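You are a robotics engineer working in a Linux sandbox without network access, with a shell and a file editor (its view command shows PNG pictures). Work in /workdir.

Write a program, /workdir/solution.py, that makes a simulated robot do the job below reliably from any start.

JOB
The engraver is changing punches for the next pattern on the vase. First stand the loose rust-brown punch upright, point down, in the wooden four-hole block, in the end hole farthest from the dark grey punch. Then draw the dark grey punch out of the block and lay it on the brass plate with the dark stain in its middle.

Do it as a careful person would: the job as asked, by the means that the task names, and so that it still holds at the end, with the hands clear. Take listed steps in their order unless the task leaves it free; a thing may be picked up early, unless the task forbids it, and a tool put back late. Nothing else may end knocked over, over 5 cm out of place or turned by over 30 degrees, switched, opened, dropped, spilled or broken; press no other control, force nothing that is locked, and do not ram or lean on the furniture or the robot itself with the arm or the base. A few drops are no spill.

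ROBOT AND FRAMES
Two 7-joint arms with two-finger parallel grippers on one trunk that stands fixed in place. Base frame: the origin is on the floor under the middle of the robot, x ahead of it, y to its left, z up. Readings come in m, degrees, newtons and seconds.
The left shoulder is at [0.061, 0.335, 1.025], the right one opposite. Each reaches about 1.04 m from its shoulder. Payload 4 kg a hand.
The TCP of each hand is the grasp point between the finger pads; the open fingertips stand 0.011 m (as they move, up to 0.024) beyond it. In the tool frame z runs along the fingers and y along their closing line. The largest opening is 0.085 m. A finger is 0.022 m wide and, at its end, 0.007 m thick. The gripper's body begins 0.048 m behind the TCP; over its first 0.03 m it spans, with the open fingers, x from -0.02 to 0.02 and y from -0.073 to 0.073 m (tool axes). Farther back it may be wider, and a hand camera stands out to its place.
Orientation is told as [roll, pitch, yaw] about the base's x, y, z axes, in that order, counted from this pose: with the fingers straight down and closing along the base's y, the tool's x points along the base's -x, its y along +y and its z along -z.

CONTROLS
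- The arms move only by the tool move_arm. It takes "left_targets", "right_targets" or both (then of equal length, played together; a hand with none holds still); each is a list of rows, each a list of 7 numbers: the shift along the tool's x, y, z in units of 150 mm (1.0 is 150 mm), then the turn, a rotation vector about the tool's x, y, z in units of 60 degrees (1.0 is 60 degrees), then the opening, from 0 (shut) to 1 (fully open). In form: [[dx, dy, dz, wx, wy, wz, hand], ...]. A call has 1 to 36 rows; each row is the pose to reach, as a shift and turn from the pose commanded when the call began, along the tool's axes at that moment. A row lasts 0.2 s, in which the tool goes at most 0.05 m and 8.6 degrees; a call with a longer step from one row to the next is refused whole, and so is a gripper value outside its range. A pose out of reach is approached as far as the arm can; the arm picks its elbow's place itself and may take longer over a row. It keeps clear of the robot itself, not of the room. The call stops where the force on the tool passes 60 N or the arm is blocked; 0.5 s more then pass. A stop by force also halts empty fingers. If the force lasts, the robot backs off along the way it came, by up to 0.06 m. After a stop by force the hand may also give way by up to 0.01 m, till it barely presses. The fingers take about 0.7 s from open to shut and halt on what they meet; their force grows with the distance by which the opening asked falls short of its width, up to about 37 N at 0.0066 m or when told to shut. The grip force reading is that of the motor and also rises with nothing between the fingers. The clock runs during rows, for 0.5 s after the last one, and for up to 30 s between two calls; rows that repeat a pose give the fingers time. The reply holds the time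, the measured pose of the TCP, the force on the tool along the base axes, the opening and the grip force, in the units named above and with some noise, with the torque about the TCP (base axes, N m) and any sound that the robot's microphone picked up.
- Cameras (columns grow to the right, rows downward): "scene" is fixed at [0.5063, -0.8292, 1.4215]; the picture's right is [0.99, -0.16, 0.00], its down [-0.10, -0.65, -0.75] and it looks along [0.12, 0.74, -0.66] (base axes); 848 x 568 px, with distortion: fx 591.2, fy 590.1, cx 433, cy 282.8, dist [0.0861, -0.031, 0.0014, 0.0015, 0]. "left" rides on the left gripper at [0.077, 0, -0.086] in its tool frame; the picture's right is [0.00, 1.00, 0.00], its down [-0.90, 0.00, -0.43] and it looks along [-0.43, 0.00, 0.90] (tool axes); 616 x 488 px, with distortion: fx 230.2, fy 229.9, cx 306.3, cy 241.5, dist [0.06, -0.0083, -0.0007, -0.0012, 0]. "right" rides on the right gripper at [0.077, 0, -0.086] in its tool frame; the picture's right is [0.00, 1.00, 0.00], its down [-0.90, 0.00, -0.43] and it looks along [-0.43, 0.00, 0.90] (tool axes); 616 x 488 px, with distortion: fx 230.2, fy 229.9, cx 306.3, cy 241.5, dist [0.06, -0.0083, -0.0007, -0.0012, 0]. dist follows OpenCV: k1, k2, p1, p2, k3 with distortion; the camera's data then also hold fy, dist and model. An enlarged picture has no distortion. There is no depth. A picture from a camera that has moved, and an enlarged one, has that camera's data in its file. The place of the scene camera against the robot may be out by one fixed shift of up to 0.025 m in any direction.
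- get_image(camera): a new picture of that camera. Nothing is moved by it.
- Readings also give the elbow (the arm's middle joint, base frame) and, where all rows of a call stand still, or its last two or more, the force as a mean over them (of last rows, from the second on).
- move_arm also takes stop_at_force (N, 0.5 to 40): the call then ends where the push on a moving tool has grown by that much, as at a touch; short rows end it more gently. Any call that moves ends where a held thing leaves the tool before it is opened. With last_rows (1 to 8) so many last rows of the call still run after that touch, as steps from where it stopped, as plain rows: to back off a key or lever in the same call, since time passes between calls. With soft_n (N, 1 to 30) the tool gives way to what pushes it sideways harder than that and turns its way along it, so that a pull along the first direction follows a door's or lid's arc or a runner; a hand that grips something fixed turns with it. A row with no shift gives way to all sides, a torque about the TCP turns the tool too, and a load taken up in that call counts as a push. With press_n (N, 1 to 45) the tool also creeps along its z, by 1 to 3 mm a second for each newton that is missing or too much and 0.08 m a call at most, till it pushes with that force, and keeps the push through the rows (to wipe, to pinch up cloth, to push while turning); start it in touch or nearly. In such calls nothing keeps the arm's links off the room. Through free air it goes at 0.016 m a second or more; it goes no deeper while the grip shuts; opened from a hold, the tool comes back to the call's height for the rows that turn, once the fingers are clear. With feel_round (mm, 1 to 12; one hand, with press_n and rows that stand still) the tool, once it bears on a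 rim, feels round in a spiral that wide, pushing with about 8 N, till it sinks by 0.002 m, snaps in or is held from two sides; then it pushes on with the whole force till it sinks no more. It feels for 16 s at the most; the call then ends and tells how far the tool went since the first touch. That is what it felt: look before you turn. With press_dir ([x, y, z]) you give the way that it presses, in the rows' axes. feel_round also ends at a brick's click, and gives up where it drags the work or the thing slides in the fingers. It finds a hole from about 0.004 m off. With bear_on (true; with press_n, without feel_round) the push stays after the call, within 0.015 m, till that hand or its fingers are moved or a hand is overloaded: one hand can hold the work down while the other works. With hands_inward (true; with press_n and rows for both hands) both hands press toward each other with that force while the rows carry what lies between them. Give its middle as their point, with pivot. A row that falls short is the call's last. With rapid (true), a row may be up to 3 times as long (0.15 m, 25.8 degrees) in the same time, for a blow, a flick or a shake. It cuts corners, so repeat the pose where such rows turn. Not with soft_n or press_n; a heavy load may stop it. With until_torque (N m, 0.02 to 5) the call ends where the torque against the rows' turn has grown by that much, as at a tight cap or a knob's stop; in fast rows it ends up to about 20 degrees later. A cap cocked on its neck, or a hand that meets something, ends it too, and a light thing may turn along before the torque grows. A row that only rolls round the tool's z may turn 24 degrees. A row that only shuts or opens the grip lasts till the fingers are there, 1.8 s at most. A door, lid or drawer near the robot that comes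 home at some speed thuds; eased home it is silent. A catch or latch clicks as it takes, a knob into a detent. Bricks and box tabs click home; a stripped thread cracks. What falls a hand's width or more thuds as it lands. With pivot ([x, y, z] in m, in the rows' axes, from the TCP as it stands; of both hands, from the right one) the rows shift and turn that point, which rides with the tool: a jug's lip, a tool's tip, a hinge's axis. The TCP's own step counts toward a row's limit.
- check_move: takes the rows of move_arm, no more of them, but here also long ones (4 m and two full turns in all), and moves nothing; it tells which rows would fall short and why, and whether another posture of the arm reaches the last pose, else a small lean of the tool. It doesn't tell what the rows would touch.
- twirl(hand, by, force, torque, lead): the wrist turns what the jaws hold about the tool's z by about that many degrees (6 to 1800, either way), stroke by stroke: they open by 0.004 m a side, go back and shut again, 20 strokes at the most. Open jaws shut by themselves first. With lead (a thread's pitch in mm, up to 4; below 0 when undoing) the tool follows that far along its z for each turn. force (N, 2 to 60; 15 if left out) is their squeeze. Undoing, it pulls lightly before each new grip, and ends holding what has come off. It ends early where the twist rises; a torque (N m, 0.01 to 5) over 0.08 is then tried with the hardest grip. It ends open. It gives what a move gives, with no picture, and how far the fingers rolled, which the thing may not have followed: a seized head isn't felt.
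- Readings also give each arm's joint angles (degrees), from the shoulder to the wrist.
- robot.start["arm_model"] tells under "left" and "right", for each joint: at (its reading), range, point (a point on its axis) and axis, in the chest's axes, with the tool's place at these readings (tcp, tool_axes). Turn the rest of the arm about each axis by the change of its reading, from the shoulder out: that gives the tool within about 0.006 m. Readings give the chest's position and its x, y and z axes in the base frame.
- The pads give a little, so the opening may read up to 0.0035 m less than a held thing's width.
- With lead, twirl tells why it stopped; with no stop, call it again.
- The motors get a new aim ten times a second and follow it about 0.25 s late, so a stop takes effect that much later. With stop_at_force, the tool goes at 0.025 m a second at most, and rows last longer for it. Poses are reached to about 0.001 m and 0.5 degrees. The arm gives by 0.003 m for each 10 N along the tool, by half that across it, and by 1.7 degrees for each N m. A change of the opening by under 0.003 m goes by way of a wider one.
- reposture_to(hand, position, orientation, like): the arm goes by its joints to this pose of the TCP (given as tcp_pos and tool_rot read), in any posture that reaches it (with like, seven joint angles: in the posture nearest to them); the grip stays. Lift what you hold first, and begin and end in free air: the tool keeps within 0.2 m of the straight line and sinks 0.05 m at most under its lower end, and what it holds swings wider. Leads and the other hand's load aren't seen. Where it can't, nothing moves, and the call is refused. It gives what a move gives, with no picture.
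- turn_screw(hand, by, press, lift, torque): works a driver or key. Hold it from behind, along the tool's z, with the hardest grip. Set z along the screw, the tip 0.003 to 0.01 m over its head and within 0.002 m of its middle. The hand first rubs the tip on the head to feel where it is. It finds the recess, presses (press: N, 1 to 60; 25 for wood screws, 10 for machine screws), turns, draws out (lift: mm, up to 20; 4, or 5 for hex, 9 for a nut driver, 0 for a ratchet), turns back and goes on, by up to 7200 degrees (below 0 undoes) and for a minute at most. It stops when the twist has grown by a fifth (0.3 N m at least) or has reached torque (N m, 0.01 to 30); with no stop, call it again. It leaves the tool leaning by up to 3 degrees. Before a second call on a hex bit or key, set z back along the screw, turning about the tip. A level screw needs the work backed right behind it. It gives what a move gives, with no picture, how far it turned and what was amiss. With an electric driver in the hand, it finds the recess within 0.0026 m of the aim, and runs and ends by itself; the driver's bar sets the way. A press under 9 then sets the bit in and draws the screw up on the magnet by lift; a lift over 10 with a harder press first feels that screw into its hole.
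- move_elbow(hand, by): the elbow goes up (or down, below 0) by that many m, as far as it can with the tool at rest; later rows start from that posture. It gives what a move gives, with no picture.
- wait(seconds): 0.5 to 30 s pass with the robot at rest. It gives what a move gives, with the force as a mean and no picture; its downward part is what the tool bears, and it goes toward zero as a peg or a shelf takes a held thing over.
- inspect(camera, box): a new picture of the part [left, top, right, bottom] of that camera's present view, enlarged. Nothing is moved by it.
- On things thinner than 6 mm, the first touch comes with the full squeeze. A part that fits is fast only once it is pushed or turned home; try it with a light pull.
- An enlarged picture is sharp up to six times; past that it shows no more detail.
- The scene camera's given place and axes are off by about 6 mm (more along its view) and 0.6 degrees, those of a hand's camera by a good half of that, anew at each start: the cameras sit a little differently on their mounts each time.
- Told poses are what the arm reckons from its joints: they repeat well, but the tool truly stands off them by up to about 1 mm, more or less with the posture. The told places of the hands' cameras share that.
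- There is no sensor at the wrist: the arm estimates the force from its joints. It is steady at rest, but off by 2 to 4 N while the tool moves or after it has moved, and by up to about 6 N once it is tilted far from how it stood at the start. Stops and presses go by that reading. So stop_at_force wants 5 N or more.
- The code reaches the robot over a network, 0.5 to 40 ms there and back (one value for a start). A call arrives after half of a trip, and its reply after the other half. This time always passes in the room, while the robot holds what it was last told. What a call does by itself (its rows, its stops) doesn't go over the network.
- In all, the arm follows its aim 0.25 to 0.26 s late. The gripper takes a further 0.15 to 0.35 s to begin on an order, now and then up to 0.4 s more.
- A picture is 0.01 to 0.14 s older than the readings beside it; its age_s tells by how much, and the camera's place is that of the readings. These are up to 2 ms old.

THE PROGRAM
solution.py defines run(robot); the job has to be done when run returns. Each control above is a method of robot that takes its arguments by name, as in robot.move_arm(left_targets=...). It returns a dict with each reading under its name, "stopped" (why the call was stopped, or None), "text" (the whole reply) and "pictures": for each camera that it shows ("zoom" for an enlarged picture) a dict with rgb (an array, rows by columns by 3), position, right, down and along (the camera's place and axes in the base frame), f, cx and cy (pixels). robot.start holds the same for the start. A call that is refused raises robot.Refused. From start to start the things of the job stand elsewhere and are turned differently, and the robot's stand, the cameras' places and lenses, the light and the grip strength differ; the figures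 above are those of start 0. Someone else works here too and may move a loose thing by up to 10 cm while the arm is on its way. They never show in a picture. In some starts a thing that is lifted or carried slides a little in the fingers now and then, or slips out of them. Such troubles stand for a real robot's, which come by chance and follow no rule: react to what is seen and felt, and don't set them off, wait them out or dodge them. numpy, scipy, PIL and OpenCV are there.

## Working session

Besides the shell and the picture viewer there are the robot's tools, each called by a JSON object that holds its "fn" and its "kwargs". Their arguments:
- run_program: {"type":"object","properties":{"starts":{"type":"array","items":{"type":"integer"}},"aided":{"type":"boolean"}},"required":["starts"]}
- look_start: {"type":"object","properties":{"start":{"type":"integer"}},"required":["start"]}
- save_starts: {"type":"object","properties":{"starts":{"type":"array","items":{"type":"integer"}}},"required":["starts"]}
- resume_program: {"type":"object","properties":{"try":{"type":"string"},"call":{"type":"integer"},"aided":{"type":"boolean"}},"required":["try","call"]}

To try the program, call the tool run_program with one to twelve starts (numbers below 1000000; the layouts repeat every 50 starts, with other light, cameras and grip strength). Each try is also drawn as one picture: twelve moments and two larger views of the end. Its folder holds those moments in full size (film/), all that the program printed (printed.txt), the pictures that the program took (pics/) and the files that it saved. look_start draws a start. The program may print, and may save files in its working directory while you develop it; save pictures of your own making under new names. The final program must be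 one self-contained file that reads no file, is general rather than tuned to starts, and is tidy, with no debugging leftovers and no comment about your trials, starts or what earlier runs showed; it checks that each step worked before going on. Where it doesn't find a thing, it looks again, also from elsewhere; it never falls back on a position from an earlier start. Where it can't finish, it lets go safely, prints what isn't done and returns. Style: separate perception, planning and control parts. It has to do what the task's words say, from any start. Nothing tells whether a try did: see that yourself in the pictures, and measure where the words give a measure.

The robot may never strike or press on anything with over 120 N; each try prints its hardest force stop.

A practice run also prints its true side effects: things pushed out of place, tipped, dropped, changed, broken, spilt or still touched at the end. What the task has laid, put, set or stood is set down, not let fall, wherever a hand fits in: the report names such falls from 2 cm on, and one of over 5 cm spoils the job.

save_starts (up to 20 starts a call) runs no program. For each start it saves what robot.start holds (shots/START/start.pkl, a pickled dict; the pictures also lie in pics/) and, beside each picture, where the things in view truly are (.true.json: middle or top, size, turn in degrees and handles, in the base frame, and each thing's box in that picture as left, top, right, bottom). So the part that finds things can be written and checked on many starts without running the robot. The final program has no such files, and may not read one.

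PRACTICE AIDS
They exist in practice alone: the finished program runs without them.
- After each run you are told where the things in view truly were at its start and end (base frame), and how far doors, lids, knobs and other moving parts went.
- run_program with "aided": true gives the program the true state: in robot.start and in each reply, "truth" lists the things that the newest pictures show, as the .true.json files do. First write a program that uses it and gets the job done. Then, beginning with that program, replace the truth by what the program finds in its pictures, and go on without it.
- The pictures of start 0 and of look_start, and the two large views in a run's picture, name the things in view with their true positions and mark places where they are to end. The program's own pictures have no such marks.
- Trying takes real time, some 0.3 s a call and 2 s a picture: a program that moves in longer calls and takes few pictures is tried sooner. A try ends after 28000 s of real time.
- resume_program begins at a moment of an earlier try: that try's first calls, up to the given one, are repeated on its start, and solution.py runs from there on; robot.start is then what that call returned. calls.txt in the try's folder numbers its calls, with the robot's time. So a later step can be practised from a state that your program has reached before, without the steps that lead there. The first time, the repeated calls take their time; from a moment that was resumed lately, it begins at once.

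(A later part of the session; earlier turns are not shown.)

{"fn": "run_program", "kwargs": {"starts": [32,33,34,35,36,37,38,39]}}

```text
start 32: the program ran to its end; ended at 159 s after 95 calls; force stops 0; side effects: none; picture: runs/024_start32/film.png
truly, at the start (base frame, m): engraving punch middle [0.721, 0.307, 0.724], turned -91.0 degrees; punch block hole top [0.75, -0.01, 0.732], turned -90.0 degrees; dot punch middle [0.754, 0.11, 0.789], turned -90.0 degrees; tarnished brass plate middle [0.668, -0.278, 0.73], turned 174.0 degrees; punch block middle [0.75, 0.05, 0.746], turned -90.0 degrees
truly, at the end (base frame, m): engraving punch middle [0.754, -0.01, 0.789], turned -169.0 degrees; punch block hole top [0.75, -0.01, 0.732], turned -90.0 degrees; dot punch middle [0.668, -0.278, 0.728], turned 165.0 degrees; tarnished brass plate middle [0.668, -0.278, 0.73], turned 174.0 degrees; wooden beater middle [0.77, 0.47, 0.736], turned 0.0 degrees
Both punches are in place.

start 33: the program ran to its end; ended at 157 s after 89 calls; force stops 0; side effects: none; picture: runs/024_start33/film.png
truly, at the start (base frame, m): engraving punch middle [0.771, 0.257, 0.724], turned -91.0 degrees; punch block hole top [0.8, -0.06, 0.732], turned -90.0 degrees; dot punch middle [0.804, 0.06, 0.789], turned -90.0 degrees; tarnished brass plate middle [0.758, -0.287, 0.73], turned -93.0 degrees; punch block middle [0.8, 0.0, 0.746], turned -90.0 degrees
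truly, at the end (base frame, m): engraving punch middle [0.804, -0.059, 0.789], turned -169.0 degrees; punch block hole top [0.8, -0.06, 0.732], turned -90.0 degrees; dot punch middle [0.758, -0.286, 0.728], turned 150.0 degrees; tarnished brass plate middle [0.758, -0.287, 0.73], turned -93.0 degrees; wooden beater middle [0.82, 0.42, 0.736], turned 0.0 degrees
Both punches are in place.

start 34: the program ran to its end; ended at 161 s after 93 calls; force stops 0; side effects: none; picture: runs/024_start34/film.png
truly, at the start (base frame, m): engraving punch middle [0.721, 0.307, 0.724], turned -91.0 degrees; punch block hole top [0.75, -0.01, 0.732], turned -90.0 degrees; dot punch middle [0.754, 0.11, 0.789], turned -90.0 degrees; tarnished brass plate middle [0.818, -0.174, 0.73], turned 0.0 degrees; wooden beater middle [0.77, 0.47, 0.736], turned 0.0 degrees; punch block middle [0.75, 0.05, 0.746], turned -90.0 degrees
truly, at the end (base frame, m): engraving punch middle [0.753, -0.009, 0.789], turned -167.0 degrees; punch block hole top [0.75, -0.01, 0.732], turned -90.0 degrees; dot punch middle [0.818, -0.174, 0.728], turned 135.0 degrees; tarnished brass plate middle [0.818, -0.174, 0.73], turned 0.0 degrees; wooden beater middle [0.77, 0.47, 0.736], turned 0.0 degrees
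Both punches are in place.

start 35: the program ran to its end; ended at 158 s after 93 calls; force stops 0; side effects: none; picture: runs/024_start35/film.png
truly, at the start (base frame, m): engraving punch middle [0.771, 0.257, 0.724], turned -91.0 degrees; punch block hole top [0.8, -0.06, 0.732], turned -90.0 degrees; dot punch middle [0.804, 0.06, 0.789], turned -90.0 degrees; tarnished brass plate middle [0.807, -0.367, 0.73], turned 165.0 degrees; punch block middle [0.8, 0.0, 0.746], turned -90.0 degrees
truly, at the end (base frame, m): engraving punch middle [0.803, -0.06, 0.789], turned -166.0 degrees; punch block hole top [0.8, -0.06, 0.732], turned -90.0 degrees; dot punch middle [0.807, -0.367, 0.729], turned 135.0 degrees; tarnished brass plate middle [0.807, -0.367, 0.73], turned 165.0 degrees; wooden beater middle [0.82, 0.42, 0.736], turned 0.0 degrees
Both punches are in place.

start 36: the program ran to its end; ended at 157 s after 90 calls; force stops 0; side effects: none; picture: runs/024_start36/film.png
truly, at the start (base frame, m): engraving punch middle [0.671, 0.307, 0.724], turned -91.0 degrees; punch block hole top [0.7, -0.01, 0.732], turned -90.0 degrees; dot punch middle [0.704, 0.11, 0.789], turned -90.0 degrees; tarnished brass plate middle [0.744, -0.272, 0.73], turned -162.0 degrees; punch block middle [0.7, 0.05, 0.746], turned -90.0 degrees
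truly, at the end (base frame, m): engraving punch middle [0.704, -0.009, 0.789], turned -169.0 degrees; punch block hole top [0.7, -0.01, 0.732], turned -90.0 degrees; dot punch middle [0.741, -0.27, 0.729], turned 165.0 degrees; tarnished brass plate middle [0.744, -0.272, 0.73], turned -162.0 degrees; wooden beater middle [0.72, 0.47, 0.736], turned 0.0 degrees
Both punches are in place.

start 37: the program ran to its end; ended at 160 s after 90 calls; force stops 0; side effects: none; picture: runs/024_start37/film.png
truly, at the start (base frame, m): engraving punch middle [0.721, 0.307, 0.724], turned -91.0 degrees; punch block hole top [0.75, -0.01, 0.732], turned -90.0 degrees; dot punch middle [0.754, 0.11, 0.789], turned -90.0 degrees; tarnished brass plate middle [0.802, -0.187, 0.73], turned -92.0 degrees; punch block middle [0.75, 0.05, 0.746], turned -90.0 degrees; wooden beater middle [0.77, 0.47, 0.736], turned 0.0 degrees
truly, at the end (base frame, m): engraving punch middle [0.754, -0.01, 0.789], turned -168.0 degrees; punch block hole top [0.75, -0.01, 0.732], turned -90.0 degrees; dot punch middle [0.803, -0.185, 0.728], turned 151.0 degrees; tarnished brass plate middle [0.802, -0.187, 0.73], turned -92.0 degrees; wooden beater middle [0.77, 0.47, 0.736], turned 0.0 degrees
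Both punches are in place.

start 38: the program ran to its end; ended at 162 s after 93 calls; force stops 0; side effects: none; picture: runs/024_start38/film.png
truly, at the start (base frame, m): engraving punch middle [0.721, 0.257, 0.724], turned -91.0 degrees; punch block hole top [0.75, -0.06, 0.732], turned -90.0 degrees; dot punch middle [0.754, 0.06, 0.789], turned -90.0 degrees; tarnished brass plate middle [0.718, -0.415, 0.73], turned 143.0 degrees
truly, at the end (base frame, m): engraving punch middle [0.754, -0.06, 0.789], turned -168.0 degrees; punch block hole top [0.75, -0.06, 0.732], turned -90.0 degrees; dot punch middle [0.723, -0.419, 0.729], turned 141.0 degrees; tarnished brass plate middle [0.718, -0.415, 0.73], turned 143.0 degrees; wooden beater middle [0.77, 0.42, 0.736], turned 0.0 degrees
Both punches are in place.

start 39: the program ran to its end; ended at 160 s after 95 calls; force stops 0; side effects: none; picture: runs/024_start39/film.png
truly, at the start (base frame, m): engraving punch middle [0.721, 0.307, 0.724], turned -91.0 degrees; punch block hole top [0.75, -0.01, 0.732], turned -90.0 degrees; dot punch middle [0.754, 0.11, 0.789], turned -90.0 degrees; tarnished brass plate middle [0.79, -0.397, 0.73], turned -84.0 degrees; punch block middle [0.75, 0.05, 0.746], turned -90.0 degrees
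truly, at the end (base frame, m): engraving punch middle [0.754, -0.008, 0.789], turned -168.0 degrees; punch block hole top [0.75, -0.01, 0.732], turned -90.0 degrees; dot punch middle [0.79, -0.396, 0.729], turned 136.0 degrees; tarnished brass plate middle [0.79, -0.397, 0.73], turned -84.0 degrees; wooden beater middle [0.77, 0.47, 0.736], turned 0.0 degrees
Both punches are in place.
```

```bash
cd /workdir; cat > dev/endm.py <<'P'
import sys,glob,cv2,numpy as np,re,os
runs=sorted(sum([glob.glob(f'/workdir/runs/{r}_*') for r in sys.argv[1:]],[]),key=lambda d:int(d.split('start')[1]))
tiles=[]
for d in runs:
    calls=[l.split() for l in open(d+'/calls.txt')]; calls=[c for c in calls if c and c[0].isdigit()]
    pics=sorted(glob.glob(d+'/pics/*.png'))[3:]
    kinds=[p.split('_')[-1][:-4] for p in pics]; nums=[int(os.path.basename(p)[:3]) for p in pics]
    side=[k for k in range(len(pics)-2) if kinds[k]=='zoom' and kinds[k+1] in('left','right') and kinds[k+2]=='zoom' and nums[k+2]-nums[k]==2]
    zooms=[p for p,k in zip(pics,kinds) if k=='zoom']
    row=[cv2.resize(cv2.imread(p),(200,158),interpolation=cv2.INTER_AREA) for p in (pics[side[-1]],zooms[-3],zooms[-1])]
    t=np.hstack(row); cv2.putText(t,d.split('start')[1],(3,14),0,.5,(0,255,255)); tiles.append(t)
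while len(tiles)%3: tiles.append(tiles[0]*0)
cv2.imwrite('/tmp/a.png',np.vstack([np.hstack(tiles[i:i+3]) for i in range(0,len(tiles),3)]))
P
python3 dev/endm.py 023 024
```

```text
(no output)
```

View /tmp/a.png

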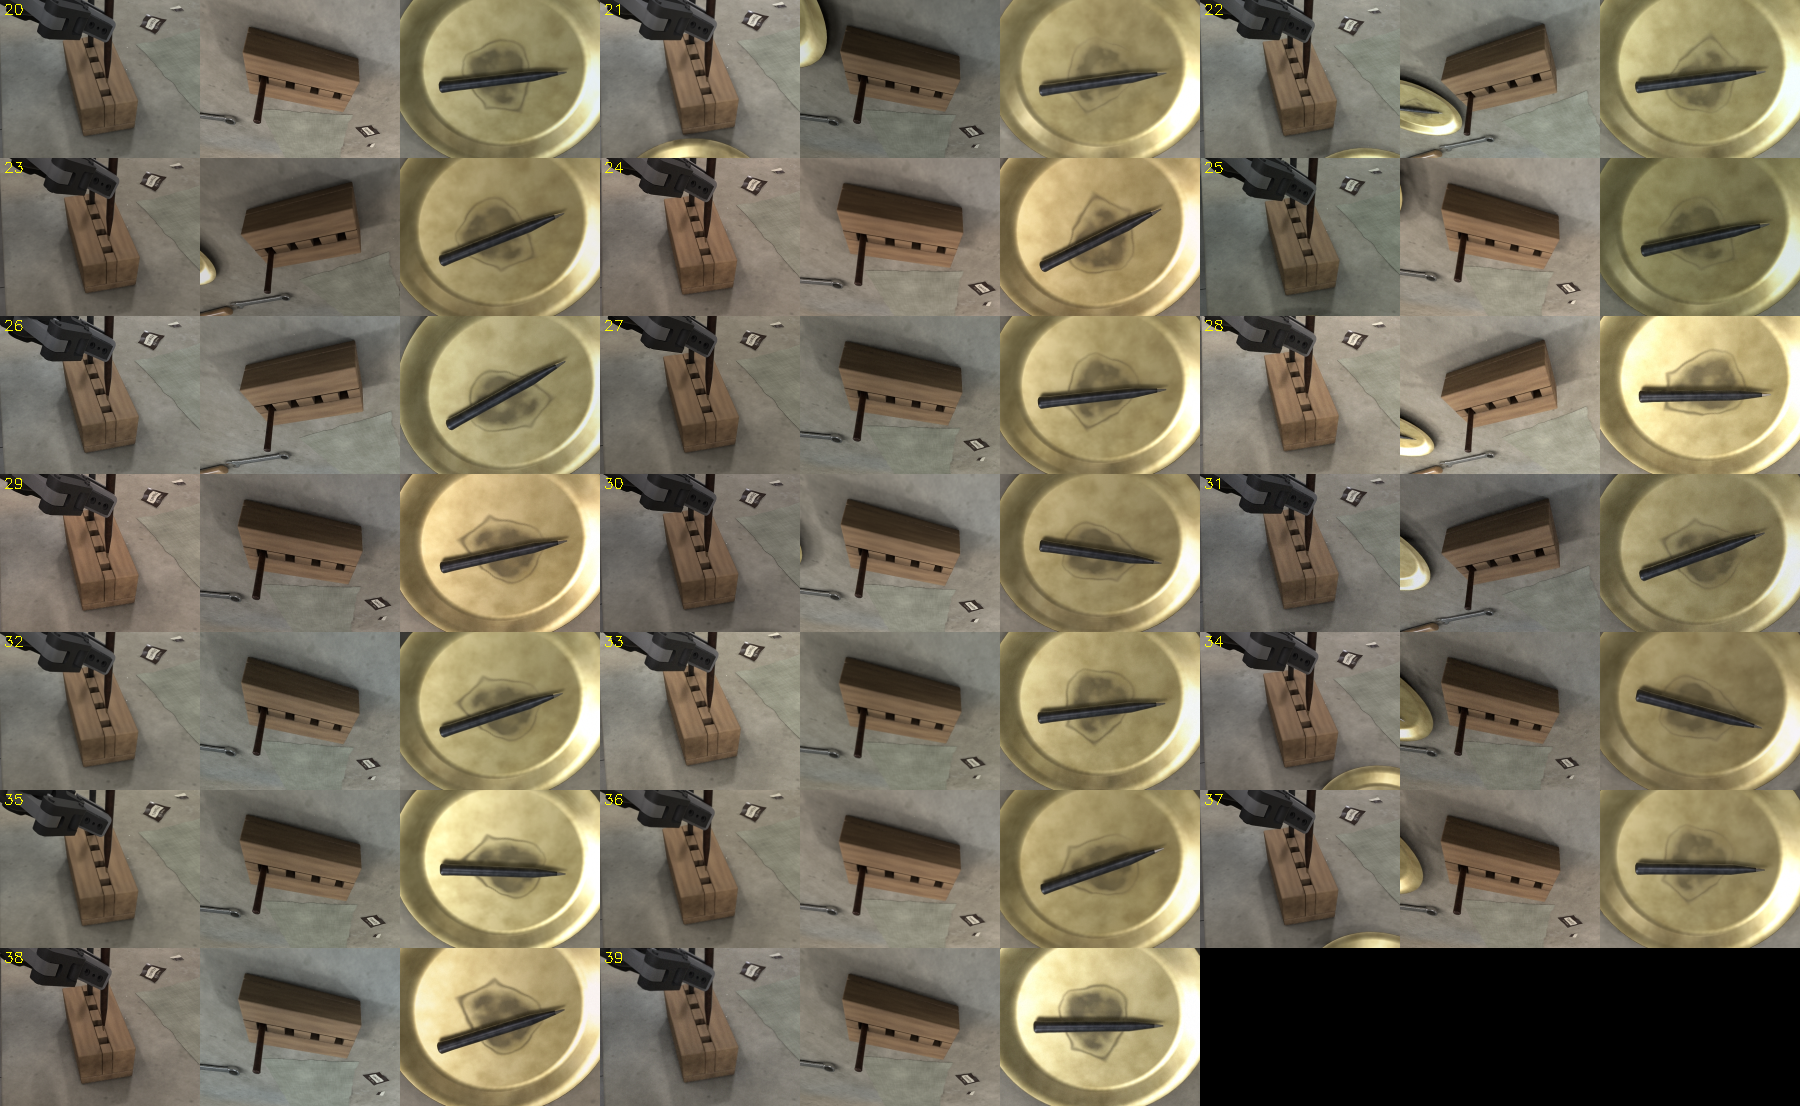

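{"fn": "run_program", "kwargs": {"starts": [73421,158732,240913,391204,467385,512676,604137,788918,850329,923550,37761,119812]}}

```text
start 73421: the program ran to its end; ended at 156 s after 90 calls; force stops 0; side effects: none; picture: runs/025_start73421/film.png
truly, at the start (base frame, m): engraving punch middle [0.671, 0.307, 0.724], turned -91.0 degrees; punch block hole top [0.7, -0.01, 0.732], turned -90.0 degrees; dot punch middle [0.704, 0.11, 0.789], turned -90.0 degrees; tarnished brass plate middle [0.651, -0.157, 0.73], turned -92.0 degrees; wooden beater middle [0.72, 0.47, 0.736], turned 0.0 degrees; punch block middle [0.7, 0.05, 0.746], turned -90.0 degrees; empty sachet middle [0.862, 0.253, 0.721], its own corners [[0.862, 0.291, 0.722], [0.855, 0.21, 0.721], [0.899, 0.261, 0.72], [0.899, 0.261, 0.72]], 100% lying open
truly, at the end (base frame, m): engraving punch middle [0.703, -0.01, 0.789], turned -168.0 degrees; punch block hole top [0.7, -0.01, 0.732], turned -90.0 degrees; dot punch middle [0.65, -0.156, 0.728], turned 165.0 degrees; tarnished brass plate middle [0.651, -0.157, 0.73], turned -92.0 degrees; wooden beater middle [0.72, 0.47, 0.736], turned 0.0 degrees
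Both punches are in place.

start 158732: the program ran to its end; ended at 158 s after 94 calls; force stops 0; side effects: none; picture: runs/025_start158732/film.png
truly, at the start (base frame, m): engraving punch middle [0.721, 0.307, 0.724], turned -91.0 degrees; punch block hole top [0.75, -0.01, 0.732], turned -90.0 degrees; dot punch middle [0.754, 0.11, 0.789], turned -90.0 degrees; tarnished brass plate middle [0.668, -0.278, 0.73], turned 174.0 degrees; punch block middle [0.75, 0.05, 0.746], turned -90.0 degrees
truly, at the end (base frame, m): engraving punch middle [0.754, -0.007, 0.789], turned -171.0 degrees; punch block hole top [0.75, -0.01, 0.732], turned -90.0 degrees; dot punch middle [0.67, -0.279, 0.729], turned 165.0 degrees; tarnished brass plate middle [0.668, -0.278, 0.73], turned 174.0 degrees; wooden beater middle [0.77, 0.47, 0.736], turned 0.0 degrees
Both punches are in place.

start 240913: the program ran to its end; ended at 158 s after 90 calls; force stops 0; side effects: none; picture: runs/025_start240913/film.png
truly, at the start (base frame, m): engraving punch middle [0.721, 0.307, 0.724], turned -91.0 degrees; punch block hole top [0.75, -0.01, 0.732], turned -90.0 degrees; dot punch middle [0.754, 0.11, 0.789], turned -90.0 degrees; tarnished brass plate middle [0.722, -0.256, 0.73], turned 153.0 degrees; punch block middle [0.75, 0.05, 0.746], turned -90.0 degrees
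truly, at the end (base frame, m): engraving punch middle [0.753, -0.009, 0.789], turned -167.0 degrees; punch block hole top [0.75, -0.01, 0.732], turned -90.0 degrees; dot punch middle [0.722, -0.255, 0.728], turned 166.0 degrees; tarnished brass plate middle [0.722, -0.256, 0.73], turned 153.0 degrees; wooden beater middle [0.77, 0.47, 0.736], turned 0.0 degrees
Both punches are in place.

start 391204: the program ran to its end; ended at 150 s after 91 calls; force stops 0; side effects: none; picture: runs/025_start391204/film.png
truly, at the start (base frame, m): engraving punch middle [0.671, 0.207, 0.724], turned -91.0 degrees; punch block hole top [0.7, -0.11, 0.732], turned -90.0 degrees; dot punch middle [0.704, 0.01, 0.789], turned -90.0 degrees; tarnished brass plate middle [0.631, -0.407, 0.73], turned 167.0 degrees; punch block middle [0.7, -0.05, 0.746], turned -90.0 degrees; wooden beater middle [0.72, 0.37, 0.736], turned 0.0 degrees; empty sachet middle [0.862, 0.153, 0.721], its own corners [[0.862, 0.191, 0.722], [0.855, 0.11, 0.721], [0.899, 0.161, 0.72], [0.899, 0.161, 0.72]], 100% lying open
truly, at the end (base frame, m): engraving punch middle [0.703, -0.109, 0.789], turned -167.0 degrees; punch block hole top [0.7, -0.11, 0.732], turned -90.0 degrees; dot punch middle [0.631, -0.407, 0.728], turned 165.0 degrees; tarnished brass plate middle [0.631, -0.407, 0.73], turned 167.0 degrees; wooden beater middle [0.72, 0.37, 0.736], turned 0.0 degrees
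Both punches are in place.

start 467385: the program ran to its end; ended at 161 s after 94 calls; force stops 0; side effects: none; picture: runs/025_start467385/film.png
truly, at the start (base frame, m): engraving punch middle [0.771, 0.257, 0.724], turned -91.0 degrees; punch block hole top [0.8, -0.06, 0.732], turned -90.0 degrees; dot punch middle [0.804, 0.06, 0.789], turned -90.0 degrees; tarnished brass plate middle [0.807, -0.367, 0.73], turned 165.0 degrees; punch block middle [0.8, 0.0, 0.746], turned -90.0 degrees
truly, at the end (base frame, m): engraving punch middle [0.803, -0.059, 0.789], turned -169.0 degrees; punch block hole top [0.8, -0.06, 0.732], turned -90.0 degrees; dot punch middle [0.807, -0.366, 0.728], turned 135.0 degrees; tarnished brass plate middle [0.807, -0.367, 0.73], turned 165.0 degrees; wooden beater middle [0.82, 0.42, 0.736], turned 0.0 degrees
Both punches are in place.

start 512676: the program ran to its end; ended at 149 s after 88 calls; force stops 0; side effects: none; picture: runs/025_start512676/film.png
truly, at the start (base frame, m): engraving punch middle [0.671, 0.257, 0.724], turned -91.0 degrees; punch block hole top [0.7, -0.06, 0.732], turned -90.0 degrees; dot punch middle [0.704, 0.06, 0.789], turned -90.0 degrees; tarnished brass plate middle [0.698, -0.403, 0.73], turned -2.0 degrees; punch block middle [0.7, 0.0, 0.746], turned -90.0 degrees
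truly, at the end (base frame, m): engraving punch middle [0.704, -0.059, 0.789], turned -168.0 degrees; punch block hole top [0.7, -0.06, 0.732], turned -90.0 degrees; dot punch middle [0.697, -0.404, 0.729], turned 165.0 degrees; tarnished brass plate middle [0.698, -0.403, 0.73], turned -2.0 degrees; wooden beater middle [0.72, 0.42, 0.736], turned 0.0 degrees
Both punches are in place.

start 604137: the program ran to its end; ended at 162 s after 90 calls; force stops 0; side effects: none; picture: runs/025_start604137/film.png
truly, at the start (base frame, m): engraving punch middle [0.721, 0.307, 0.724], turned -91.0 degrees; punch block hole top [0.75, -0.01, 0.732], turned -90.0 degrees; dot punch middle [0.754, 0.11, 0.789], turned -90.0 degrees; tarnished brass plate middle [0.802, -0.187, 0.73], turned -92.0 degrees; punch block middle [0.75, 0.05, 0.746], turned -90.0 degrees; wooden beater middle [0.77, 0.47, 0.736], turned 0.0 degrees
truly, at the end (base frame, m): engraving punch middle [0.754, -0.01, 0.789], turned -169.0 degrees; punch block hole top [0.75, -0.01, 0.732], turned -90.0 degrees; dot punch middle [0.8, -0.187, 0.729], turned 150.0 degrees; tarnished brass plate middle [0.802, -0.187, 0.73], turned -92.0 degrees; wooden beater middle [0.77, 0.47, 0.736], turned 0.0 degrees
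Both punches are in place.

start 788918: the program ran to its end; ended at 153 s after 89 calls; force stops 0; side effects: none; picture: runs/025_start788918/film.png
truly, at the start (base frame, m): engraving punch middle [0.671, 0.257, 0.724], turned -91.0 degrees; punch block hole top [0.7, -0.06, 0.732], turned -90.0 degrees; dot punch middle [0.704, 0.06, 0.789], turned -90.0 degrees; tarnished brass plate middle [0.703, -0.332, 0.73], turned -58.0 degrees; punch block middle [0.7, 0.0, 0.746], turned -90.0 degrees; wooden beater middle [0.72, 0.42, 0.736], turned 0.0 degrees; empty sachet middle [0.862, 0.203, 0.721], its own corners [[0.862, 0.241, 0.722], [0.855, 0.16, 0.721], [0.899, 0.211, 0.72], [0.899, 0.211, 0.72]], 100% lying open
truly, at the end (base frame, m): engraving punch middle [0.703, -0.061, 0.789], turned -168.0 degrees; punch block hole top [0.7, -0.06, 0.732], turned -90.0 degrees; dot punch middle [0.705, -0.332, 0.729], turned 165.0 degrees; tarnished brass plate middle [0.703, -0.332, 0.73], turned -58.0 degrees; wooden beater middle [0.72, 0.42, 0.736], turned 0.0 degrees
Both punches are in place.

start 850329: the program ran to its end; ended at 157 s after 94 calls; force stops 0; side effects: none; picture: runs/025_start850329/film.png
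truly, at the start (base frame, m): engraving punch middle [0.721, 0.257, 0.724], turned -91.0 degrees; punch block hole top [0.75, -0.06, 0.732], turned -90.0 degrees; dot punch middle [0.754, 0.06, 0.789], turned -90.0 degrees; tarnished brass plate middle [0.755, -0.37, 0.73], turned 160.0 degrees; punch block middle [0.75, 0.0, 0.746], turned -90.0 degrees; wooden beater middle [0.77, 0.42, 0.736], turned 0.0 degrees
truly, at the end (base frame, m): engraving punch middle [0.753, -0.06, 0.789], turned -167.0 degrees; punch block hole top [0.75, -0.06, 0.732], turned -90.0 degrees; dot punch middle [0.752, -0.369, 0.729], turned 150.0 degrees; tarnished brass plate middle [0.755, -0.37, 0.73], turned 160.0 degrees; wooden beater middle [0.77, 0.42, 0.736], turned 0.0 degrees
Both punches are in place.

start 923550: the program ran to its end; ended at 150 s after 92 calls; force stops 0; side effects: none; picture: runs/025_start923550/film.png
truly, at the start (base frame, m): engraving punch middle [0.671, 0.207, 0.724], turned -91.0 degrees; punch block hole top [0.7, -0.11, 0.732], turned -90.0 degrees; dot punch middle [0.704, 0.01, 0.789], turned -90.0 degrees; tarnished brass plate middle [0.643, -0.369, 0.73], turned -128.0 degrees; punch block middle [0.7, -0.05, 0.746], turned -90.0 degrees; wooden beater middle [0.72, 0.37, 0.736], turned 0.0 degrees; empty sachet middle [0.862, 0.153, 0.721], its own corners [[0.862, 0.191, 0.722], [0.855, 0.11, 0.721], [0.899, 0.161, 0.72], [0.899, 0.161, 0.72]], 100% lying open
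truly, at the end (base frame, m): engraving punch middle [0.704, -0.109, 0.789], turned -168.0 degrees; punch block hole top [0.7, -0.11, 0.732], turned -90.0 degrees; dot punch middle [0.643, -0.368, 0.728], turned 165.0 degrees; tarnished brass plate middle [0.643, -0.369, 0.73], turned -128.0 degrees; wooden beater middle [0.72, 0.37, 0.736], turned 0.0 degrees
Both punches are in place.

start 37761: the program ran to its end; ended at 150 s after 88 calls; force stops 0; side effects: none; picture: runs/025_start37761/film.png
truly, at the start (base frame, m): engraving punch middle [0.671, 0.207, 0.724], turned -91.0 degrees; punch block hole top [0.7, -0.11, 0.732], turned -90.0 degrees; dot punch middle [0.704, 0.01, 0.789], turned -90.0 degrees; tarnished brass plate middle [0.688, -0.36, 0.73], turned 172.0 degrees; punch block middle [0.7, -0.05, 0.746], turned -90.0 degrees; spanner middle [0.92, -0.3, 0.725], turned -85.0 degrees
truly, at the end (base frame, m): engraving punch middle [0.703, -0.11, 0.789], turned -168.0 degrees; punch block hole top [0.7, -0.11, 0.732], turned -90.0 degrees; dot punch middle [0.687, -0.361, 0.728], turned 163.0 degrees; tarnished brass plate middle [0.688, -0.36, 0.73], turned 172.0 degrees; wooden beater middle [0.72, 0.37, 0.736], turned 0.0 degrees
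Both punches are in place.

start 119812: the program ran to its end; ended at 159 s after 92 calls; force stops 0; side effects: none; picture: runs/025_start119812/film.png
truly, at the start (base frame, m): engraving punch middle [0.721, 0.207, 0.724], turned -91.0 degrees; punch block hole top [0.75, -0.11, 0.732], turned -90.0 degrees; dot punch middle [0.754, 0.01, 0.789], turned -90.0 degrees; tarnished brass plate middle [0.733, -0.405, 0.73], turned 108.0 degrees; punch block middle [0.75, -0.05, 0.746], turned -90.0 degrees
truly, at the end (base frame, m): engraving punch middle [0.753, -0.11, 0.789], turned -168.0 degrees; punch block hole top [0.75, -0.11, 0.732], turned -90.0 degrees; dot punch middle [0.733, -0.405, 0.728], turned 150.0 degrees; tarnished brass plate middle [0.733, -0.405, 0.73], turned 108.0 degrees; wooden beater middle [0.77, 0.37, 0.736], turned 0.0 degrees
Both punches are in place.
```

{"fn": "run_program", "kwargs": {"starts": [205500,316601,427753,538805,649906,750007,861158,972209,83310,194411,295565,396616]}}

```text
start 205500: the program ran to its end; ended at 164 s after 90 calls; force stops 0; side effects: none; picture: runs/026_start205500/film.png
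truly, at the start (base frame, m): engraving punch middle [0.671, 0.207, 0.724], turned -91.0 degrees; punch block hole top [0.7, -0.11, 0.732], turned -90.0 degrees; dot punch middle [0.704, 0.01, 0.789], turned -90.0 degrees; tarnished brass plate middle [0.643, -0.369, 0.73], turned -128.0 degrees; punch block middle [0.7, -0.05, 0.746], turned -90.0 degrees
truly, at the end (base frame, m): engraving punch middle [0.704, -0.109, 0.789], turned -168.0 degrees; punch block hole top [0.7, -0.11, 0.732], turned -90.0 degrees; dot punch middle [0.635, -0.369, 0.728], turned -105.0 degrees; tarnished brass plate middle [0.643, -0.369, 0.73], turned -128.0 degrees; wooden beater middle [0.72, 0.37, 0.736], turned 0.0 degrees
Both punches are in place.

start 316601: the program ran to its end; ended at 157 s after 90 calls; force stops 0; side effects: none; picture: runs/026_start316601/film.png
truly, at the start (base frame, m): engraving punch middle [0.671, 0.257, 0.724], turned -91.0 degrees; punch block hole top [0.7, -0.06, 0.732], turned -90.0 degrees; dot punch middle [0.704, 0.06, 0.789], turned -90.0 degrees; tarnished brass plate middle [0.724, -0.265, 0.73], turned 88.0 degrees; punch block middle [0.7, 0.0, 0.746], turned -90.0 degrees; wooden beater middle [0.72, 0.42, 0.736], turned 0.0 degrees
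truly, at the end (base frame, m): engraving punch middle [0.703, -0.06, 0.789], turned -168.0 degrees; punch block hole top [0.7, -0.06, 0.732], turned -90.0 degrees; dot punch middle [0.724, -0.265, 0.728], turned 165.0 degrees; tarnished brass plate middle [0.724, -0.265, 0.73], turned 88.0 degrees; wooden beater middle [0.72, 0.42, 0.736], turned 0.0 degrees
Both punches are in place.

start 427753: the program ran to its end; ended at 150 s after 92 calls; force stops 0; side effects: none; picture: runs/026_start427753/film.png
truly, at the start (base frame, m): engraving punch middle [0.721, 0.257, 0.724], turned -91.0 degrees; punch block hole top [0.75, -0.06, 0.732], turned -90.0 degrees; dot punch middle [0.754, 0.06, 0.789], turned -90.0 degrees; tarnished brass plate middle [0.69, -0.379, 0.73], turned -23.0 degrees; wooden beater middle [0.77, 0.42, 0.736], turned 0.0 degrees; punch block middle [0.75, 0.0, 0.746], turned -90.0 degrees
truly, at the end (base frame, m): engraving punch middle [0.754, -0.06, 0.789], turned -168.0 degrees; punch block hole top [0.75, -0.06, 0.732], turned -90.0 degrees; dot punch middle [0.688, -0.379, 0.729], turned 166.0 degrees; tarnished brass plate middle [0.69, -0.379, 0.73], turned -23.0 degrees; wooden beater middle [0.77, 0.42, 0.736], turned 0.0 degrees
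Both punches are in place.

start 538805: the program ran to its end; ended at 155 s after 88 calls; force stops 0; side effects: none; picture: runs/026_start538805/film.png
truly, at the start (base frame, m): engraving punch middle [0.671, 0.207, 0.724], turned -91.0 degrees; punch block hole top [0.7, -0.11, 0.732], turned -90.0 degrees; dot punch middle [0.704, 0.01, 0.789], turned -90.0 degrees; tarnished brass plate middle [0.622, -0.43, 0.73], turned -101.0 degrees; punch block middle [0.7, -0.05, 0.746], turned -90.0 degrees
truly, at the end (base frame, m): engraving punch middle [0.703, -0.11, 0.789], turned -168.0 degrees; punch block hole top [0.7, -0.11, 0.732], turned -90.0 degrees; dot punch middle [0.621, -0.43, 0.728], turned 165.0 degrees; tarnished brass plate middle [0.622, -0.43, 0.73], turned -101.0 degrees; wooden beater middle [0.72, 0.37, 0.736], turned 0.0 degrees
Both punches are in place.

start 649906: the program ran to its end; ended at 148 s after 96 calls; force stops 0; side effects: none; picture: runs/026_start649906/film.png
truly, at the start (base frame, m): engraving punch middle [0.671, 0.257, 0.724], turned -91.0 degrees; punch block hole top [0.7, -0.06, 0.732], turned -90.0 degrees; dot punch middle [0.704, 0.06, 0.789], turned -90.0 degrees; tarnished brass plate middle [0.644, -0.329, 0.73], turned -128.0 degrees; punch block middle [0.7, 0.0, 0.746], turned -90.0 degrees; wooden beater middle [0.72, 0.42, 0.736], turned 0.0 degrees; empty sachet middle [0.862, 0.203, 0.721], its own corners [[0.862, 0.241, 0.722], [0.855, 0.16, 0.721], [0.899, 0.211, 0.72], [0.899, 0.211, 0.72]], 100% lying open
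truly, at the end (base frame, m): engraving punch middle [0.705, -0.059, 0.789], turned -171.0 degrees; punch block hole top [0.7, -0.06, 0.732], turned -90.0 degrees; dot punch middle [0.644, -0.329, 0.728], turned 165.0 degrees; tarnished brass plate middle [0.644, -0.329, 0.73], turned -128.0 degrees; wooden beater middle [0.72, 0.42, 0.736], turned 0.0 degrees
Both punches are in place.

start 750007: the program ran to its end; ended at 152 s after 95 calls; force stops 0; side effects: none; picture: runs/026_start750007/film.png
truly, at the start (base frame, m): engraving punch middle [0.721, 0.207, 0.724], turned -91.0 degrees; punch block hole top [0.75, -0.11, 0.732], turned -90.0 degrees; dot punch middle [0.754, 0.01, 0.789], turned -90.0 degrees; tarnished brass plate middle [0.772, -0.321, 0.73], turned 48.0 degrees; punch block middle [0.75, -0.05, 0.746], turned -90.0 degrees
truly, at the end (base frame, m): engraving punch middle [0.754, -0.11, 0.789], turned -168.0 degrees; punch block hole top [0.75, -0.11, 0.732], turned -90.0 degrees; dot punch middle [0.771, -0.32, 0.728], turned 149.0 degrees; tarnished brass plate middle [0.772, -0.321, 0.73], turned 48.0 degrees; wooden beater middle [0.77, 0.37, 0.736], turned 0.0 degrees
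Both punches are in place.

start 861158: the program ran to its end; ended at 155 s after 89 calls; force stops 0; side effects: none; picture: runs/026_start861158/film.png
truly, at the start (base frame, m): engraving punch middle [0.721, 0.307, 0.724], turned -91.0 degrees; punch block hole top [0.75, -0.01, 0.732], turned -90.0 degrees; dot punch middle [0.754, 0.11, 0.789], turned -90.0 degrees; tarnished brass plate middle [0.684, -0.286, 0.73], turned -25.0 degrees; wooden beater middle [0.77, 0.47, 0.736], turned 0.0 degrees; punch block middle [0.75, 0.05, 0.746], turned -90.0 degrees; empty sachet middle [0.912, 0.253, 0.721], its own corners [[0.912, 0.291, 0.722], [0.905, 0.21, 0.721], [0.949, 0.261, 0.72], [0.949, 0.261, 0.72]], 100% lying open
truly, at the end (base frame, m): engraving punch middle [0.753, -0.01, 0.789], turned -168.0 degrees; punch block hole top [0.75, -0.01, 0.732], turned -90.0 degrees; dot punch middle [0.684, -0.286, 0.729], turned 165.0 degrees; tarnished brass plate middle [0.684, -0.286, 0.73], turned -25.0 degrees; wooden beater middle [0.77, 0.47, 0.736], turned 0.0 degrees
Both punches are in place.

start 972209: the program ran to its end; ended at 163 s after 91 calls; force stops 0; side effects: none; picture: runs/026_start972209/film.png
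truly, at the start (base frame, m): engraving punch middle [0.771, 0.307, 0.724], turned -91.0 degrees; punch block hole top [0.8, -0.01, 0.732], turned -90.0 degrees; dot punch middle [0.804, 0.11, 0.789], turned -90.0 degrees; tarnished brass plate middle [0.774, -0.397, 0.73], turned -1.0 degrees; wooden beater middle [0.82, 0.47, 0.736], turned 0.0 degrees; punch block middle [0.8, 0.05, 0.746], turned -90.0 degrees
truly, at the end (base frame, m): engraving punch middle [0.803, -0.009, 0.789], turned -168.0 degrees; punch block hole top [0.8, -0.01, 0.732], turned -90.0 degrees; dot punch middle [0.776, -0.398, 0.729], turned 136.0 degrees; tarnished brass plate middle [0.774, -0.397, 0.73], turned -1.0 degrees; wooden beater middle [0.82, 0.47, 0.736], turned 0.0 degrees
Both punches are in place.

start 83310: the program ran to its end; ended at 150 s after 88 calls; force stops 0; side effects: none; picture: runs/026_start83310/film.png
truly, at the start (base frame, m): engraving punch middle [0.771, 0.257, 0.724], turned -91.0 degrees; punch block hole top [0.8, -0.06, 0.732], turned -90.0 degrees; dot punch middle [0.804, 0.06, 0.789], turned -90.0 degrees; tarnished brass plate middle [0.779, -0.33, 0.73], turned 153.0 degrees; punch block middle [0.8, 0.0, 0.746], turned -90.0 degrees
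truly, at the end (base frame, m): engraving punch middle [0.804, -0.059, 0.789], turned -167.0 degrees; punch block hole top [0.8, -0.06, 0.732], turned -90.0 degrees; dot punch middle [0.772, -0.328, 0.729], turned 151.0 degrees; tarnished brass plate middle [0.779, -0.33, 0.73], turned 153.0 degrees; wooden beater middle [0.82, 0.42, 0.736], turned 0.0 degrees
Both punches are in place.

start 194411: the program ran to its end; ended at 158 s after 91 calls; force stops 0; side effects: none; picture: runs/026_start194411/film.png
truly, at the start (base frame, m): engraving punch middle [0.671, 0.207, 0.724], turned -91.0 degrees; punch block hole top [0.7, -0.11, 0.732], turned -90.0 degrees; dot punch middle [0.704, 0.01, 0.789], turned -90.0 degrees; tarnished brass plate middle [0.688, -0.36, 0.73], turned 172.0 degrees; punch block middle [0.7, -0.05, 0.746], turned -90.0 degrees
truly, at the end (base frame, m): engraving punch middle [0.704, -0.111, 0.789], turned -168.0 degrees; punch block hole top [0.7, -0.11, 0.732], turned -90.0 degrees; dot punch middle [0.688, -0.36, 0.729], turned 164.0 degrees; tarnished brass plate middle [0.688, -0.36, 0.73], turned 172.0 degrees; wooden beater middle [0.72, 0.37, 0.736], turned 0.0 degrees
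Both punches are in place.

start 295565: the program ran to its end; ended at 150 s after 92 calls; force stops 0; side effects: none; picture: runs/026_start295565/film.png
truly, at the start (base frame, m): engraving punch middle [0.671, 0.257, 0.724], turned -91.0 degrees; punch block hole top [0.7, -0.06, 0.732], turned -90.0 degrees; dot punch middle [0.704, 0.06, 0.789], turned -90.0 degrees; tarnished brass plate middle [0.744, -0.366, 0.73], turned -171.0 degrees; punch block middle [0.7, 0.0, 0.746], turned -90.0 degrees; wooden beater middle [0.72, 0.42, 0.736], turned 0.0 degrees
truly, at the end (base frame, m): engraving punch middle [0.704, -0.059, 0.789], turned -168.0 degrees; punch block hole top [0.7, -0.06, 0.732], turned -90.0 degrees; dot punch middle [0.743, -0.364, 0.728], turned 150.0 degrees; tarnished brass plate middle [0.744, -0.366, 0.73], turned -171.0 degrees; wooden beater middle [0.72, 0.42, 0.736], turned 0.0 degrees
Both punches are in place.

start 396616: the program ran to its end; ended at 158 s after 94 calls; force stops 0; side effects: none; picture: runs/026_start396616/film.png
truly, at the start (base frame, m): engraving punch middle [0.721, 0.257, 0.724], turned -91.0 degrees; punch block hole top [0.75, -0.06, 0.732], turned -90.0 degrees; dot punch middle [0.754, 0.06, 0.789], turned -90.0 degrees; tarnished brass plate middle [0.715, -0.28, 0.73], turned 43.0 degrees; punch block middle [0.75, 0.0, 0.746], turned -90.0 degrees; wooden beater middle [0.77, 0.42, 0.736], turned 0.0 degrees
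truly, at the end (base frame, m): engraving punch middle [0.753, -0.06, 0.789], turned -167.0 degrees; punch block hole top [0.75, -0.06, 0.732], turned -90.0 degrees; dot punch middle [0.715, -0.28, 0.728], turned 165.0 degrees; tarnished brass plate middle [0.715, -0.28, 0.73], turned 43.0 degrees; wooden beater middle [0.77, 0.42, 0.736], turned 0.0 degrees
Both punches are in place.
```

{"fn": "run_program", "kwargs": {"starts": [40,41,42,43,44,45,46,47,48,49]}}

```text
start 40: the program ran to its end; ended at 151 s after 92 calls; force stops 0; side effects: none; picture: runs/027_start40/film.png
truly, at the start (base frame, m): engraving punch middle [0.771, 0.257, 0.724], turned -91.0 degrees; punch block hole top [0.8, -0.06, 0.732], turned -90.0 degrees; dot punch middle [0.804, 0.06, 0.789], turned -90.0 degrees; tarnished brass plate middle [0.775, -0.282, 0.73], turned 177.0 degrees; punch block middle [0.8, 0.0, 0.746], turned -90.0 degrees
truly, at the end (base frame, m): engraving punch middle [0.803, -0.059, 0.789], turned -167.0 degrees; punch block hole top [0.8, -0.06, 0.732], turned -90.0 degrees; dot punch middle [0.777, -0.281, 0.729], turned 151.0 degrees; tarnished brass plate middle [0.775, -0.282, 0.73], turned 177.0 degrees; wooden beater middle [0.82, 0.42, 0.736], turned 0.0 degrees
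Both punches are in place.

start 41: the program ran to its end; ended at 149 s after 88 calls; force stops 0; side effects: none; picture: runs/027_start41/film.png
truly, at the start (base frame, m): engraving punch middle [0.671, 0.257, 0.724], turned -91.0 degrees; punch block hole top [0.7, -0.06, 0.732], turned -90.0 degrees; dot punch middle [0.704, 0.06, 0.789], turned -90.0 degrees; tarnished brass plate middle [0.675, -0.38, 0.73], turned -63.0 degrees; punch block middle [0.7, 0.0, 0.746], turned -90.0 degrees; wooden beater middle [0.72, 0.42, 0.736], turned 0.0 degrees; spanner middle [0.92, -0.25, 0.725], turned -85.0 degrees
truly, at the end (base frame, m): engraving punch middle [0.704, -0.06, 0.789], turned -168.0 degrees; punch block hole top [0.7, -0.06, 0.732], turned -90.0 degrees; dot punch middle [0.675, -0.38, 0.728], turned 165.0 degrees; tarnished brass plate middle [0.675, -0.38, 0.73], turned -63.0 degrees; wooden beater middle [0.72, 0.42, 0.736], turned 0.0 degrees
Both punches are in place.

start 42: the program ran to its end; ended at 159 s after 89 calls; force stops 0; side effects: none; picture: runs/027_start42/film.png
truly, at the start (base frame, m): engraving punch middle [0.671, 0.207, 0.724], turned -91.0 degrees; punch block hole top [0.7, -0.11, 0.732], turned -90.0 degrees; dot punch middle [0.704, 0.01, 0.789], turned -90.0 degrees; tarnished brass plate middle [0.709, -0.424, 0.73], turned 152.0 degrees; wooden beater middle [0.72, 0.37, 0.736], turned 0.0 degrees; punch block middle [0.7, -0.05, 0.746], turned -90.0 degrees; empty sachet middle [0.862, 0.153, 0.721], its own corners [[0.862, 0.191, 0.722], [0.855, 0.11, 0.721], [0.899, 0.161, 0.72], [0.899, 0.161, 0.72]], 100% lying open; spanner middle [0.92, -0.3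, 0.725], turned -85.0 degrees
truly, at the end (base frame, m): engraving punch middle [0.704, -0.11, 0.789], turned -168.0 degrees; punch block hole top [0.7, -0.11, 0.732], turned -90.0 degrees; dot punch middle [0.709, -0.423, 0.728], turned 165.0 degrees; tarnished brass plate middle [0.709, -0.424, 0.73], turned 152.0 degrees; wooden beater middle [0.72, 0.37, 0.736], turned 0.0 degrees
Both punches are in place.

start 43: the program ran to its end; ended at 155 s after 89 calls; force stops 0; side effects: none; picture: runs/027_start43/film.png
truly, at the start (base frame, m): engraving punch middle [0.721, 0.257, 0.724], turned -91.0 degrees; punch block hole top [0.75, -0.06, 0.732], turned -90.0 degrees; dot punch middle [0.754, 0.06, 0.789], turned -90.0 degrees; tarnished brass plate middle [0.777, -0.361, 0.73], turned -163.0 degrees; wooden beater middle [0.77, 0.42, 0.736], turned 0.0 degrees; punch block middle [0.75, 0.0, 0.746], turned -90.0 degrees; empty sachet middle [0.912, 0.203, 0.721], its own corners [[0.912, 0.241, 0.722], [0.905, 0.16, 0.721], [0.949, 0.211, 0.72], [0.949, 0.211, 0.72]], 100% lying open
truly, at the end (base frame, m): engraving punch middle [0.753, -0.059, 0.789], turned -168.0 degrees; punch block hole top [0.75, -0.06, 0.732], turned -90.0 degrees; dot punch middle [0.778, -0.361, 0.729], turned 151.0 degrees; tarnished brass plate middle [0.777, -0.361, 0.73], turned -163.0 degrees; wooden beater middle [0.77, 0.42, 0.736], turned 0.0 degrees
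Both punches are in place.

start 44: the program ran to its end; ended at 160 s after 96 calls; force stops 0; side effects: none; picture: runs/027_start44/film.png
truly, at the start (base frame, m): engraving punch middle [0.721, 0.257, 0.724], turned -91.0 degrees; punch block hole top [0.75, -0.06, 0.732], turned -90.0 degrees; dot punch middle [0.754, 0.06, 0.789], turned -90.0 degrees; tarnished brass plate middle [0.704, -0.289, 0.73], turned -64.0 degrees; punch block middle [0.75, 0.0, 0.746], turned -90.0 degrees; wooden beater middle [0.77, 0.42, 0.736], turned 0.0 degrees
truly, at the end (base frame, m): engraving punch middle [0.753, -0.059, 0.789], turned -168.0 degrees; punch block hole top [0.75, -0.06, 0.732], turned -90.0 degrees; dot punch middle [0.699, -0.288, 0.729], turned 165.0 degrees; tarnished brass plate middle [0.704, -0.289, 0.73], turned -64.0 degrees; wooden beater middle [0.77, 0.42, 0.736], turned 0.0 degrees
Both punches are in place.

start 45: the program ran to its end; ended at 153 s after 88 calls; force stops 0; side effects: none; picture: runs/027_start45/film.png
truly, at the start (base frame, m): engraving punch middle [0.671, 0.307, 0.724], turned -91.0 degrees; punch block hole top [0.7, -0.01, 0.732], turned -90.0 degrees; dot punch middle [0.704, 0.11, 0.789], turned -90.0 degrees; tarnished brass plate middle [0.684, -0.262, 0.73], turned -155.0 degrees; wooden beater middle [0.72, 0.47, 0.736], turned 0.0 degrees; punch block middle [0.7, 0.05, 0.746], turned -90.0 degrees; empty sachet middle [0.862, 0.253, 0.721], its own corners [[0.862, 0.291, 0.722], [0.855, 0.21, 0.721], [0.899, 0.261, 0.72], [0.899, 0.261, 0.72]], 100% lying open
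truly, at the end (base frame, m): engraving punch middle [0.703, -0.009, 0.789], turned -168.0 degrees; punch block hole top [0.7, -0.01, 0.732], turned -90.0 degrees; dot punch middle [0.68, -0.262, 0.729], turned 165.0 degrees; tarnished brass plate middle [0.684, -0.262, 0.73], turned -155.0 degrees; wooden beater middle [0.72, 0.47, 0.736], turned 0.0 degrees
Both punches are in place.

start 46: the program ran to its end; ended at 152 s after 93 calls; force stops 0; side effects: none; picture: runs/027_start46/film.png
truly, at the start (base frame, m): engraving punch middle [0.671, 0.307, 0.724], turned -91.0 degrees; punch block hole top [0.7, -0.01, 0.732], turned -90.0 degrees; dot punch middle [0.704, 0.11, 0.789], turned -90.0 degrees; tarnished brass plate middle [0.701, -0.403, 0.73], turned -63.0 degrees; punch block middle [0.7, 0.05, 0.746], turned -90.0 degrees
truly, at the end (base frame, m): engraving punch middle [0.704, -0.009, 0.789], turned -168.0 degrees; punch block hole top [0.7, -0.01, 0.732], turned -90.0 degrees; dot punch middle [0.701, -0.403, 0.728], turned 165.0 degrees; tarnished brass plate middle [0.701, -0.403, 0.73], turned -63.0 degrees; wooden beater middle [0.72, 0.47, 0.736], turned 0.0 degrees
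Both punches are in place.

start 47: the program ran to its end; ended at 166 s after 95 calls; force stops 0; side effects: none; picture: runs/027_start47/film.png
truly, at the start (base frame, m): engraving punch middle [0.721, 0.257, 0.724], turned -91.0 degrees; punch block hole top [0.75, -0.06, 0.732], turned -90.0 degrees; dot punch middle [0.754, 0.06, 0.789], turned -90.0 degrees; tarnished brass plate middle [0.689, -0.296, 0.73], turned 134.0 degrees; punch block middle [0.75, 0.0, 0.746], turned -90.0 degrees
truly, at the end (base frame, m): engraving punch middle [0.754, -0.059, 0.789], turned -169.0 degrees; punch block hole top [0.75, -0.06, 0.732], turned -90.0 degrees; dot punch middle [0.688, -0.296, 0.728], turned 166.0 degrees; tarnished brass plate middle [0.689, -0.296, 0.73], turned 134.0 degrees; wooden beater middle [0.77, 0.42, 0.736], turned 0.0 degrees
Both punches are in place.

start 48: the program ran to its end; ended at 323 s after 189 calls; force stops 0; side effects: none; picture: runs/027_start48/film.png
truly, at the start (base frame, m): engraving punch middle [0.771, 0.257, 0.724], turned -91.0 degrees; punch block hole top [0.8, -0.06, 0.732], turned -90.0 degrees; dot punch middle [0.804, 0.06, 0.789], turned -90.0 degrees; tarnished brass plate middle [0.831, -0.369, 0.73], turned -120.0 degrees; punch block middle [0.8, 0.0, 0.746], turned -90.0 degrees
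truly, at the end (base frame, m): engraving punch middle [0.794, -0.06, 0.788], turned -180.0 degrees; punch block hole top [0.8, -0.06, 0.732], turned -90.0 degrees; dot punch middle [0.831, -0.369, 0.729], turned 120.0 degrees; tarnished brass plate middle [0.831, -0.369, 0.73], turned -120.0 degrees; wooden beater middle [0.82, 0.42, 0.736], turned 0.0 degrees
Both punches are in place.

start 49: the program ran to its end; ended at 158 s after 95 calls; force stops 0; side effects: none; picture: runs/027_start49/film.png
truly, at the start (base frame, m): engraving punch middle [0.721, 0.257, 0.724], turned -91.0 degrees; punch block hole top [0.75, -0.06, 0.732], turned -90.0 degrees; dot punch middle [0.754, 0.06, 0.789], turned -90.0 degrees; tarnished brass plate middle [0.717, -0.258, 0.73], turned 159.0 degrees; punch block middle [0.75, 0.0, 0.746], turned -90.0 degrees; wooden beater middle [0.77, 0.42, 0.736], turned 0.0 degrees
truly, at the end (base frame, m): engraving punch middle [0.753, -0.059, 0.789], turned -169.0 degrees; punch block hole top [0.75, -0.06, 0.732], turned -90.0 degrees; dot punch middle [0.718, -0.256, 0.728], turned 165.0 degrees; tarnished brass plate middle [0.717, -0.258, 0.73], turned 159.0 degrees; wooden beater middle [0.77, 0.42, 0.736], turned 0.0 degrees
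Both punches are in place.
```

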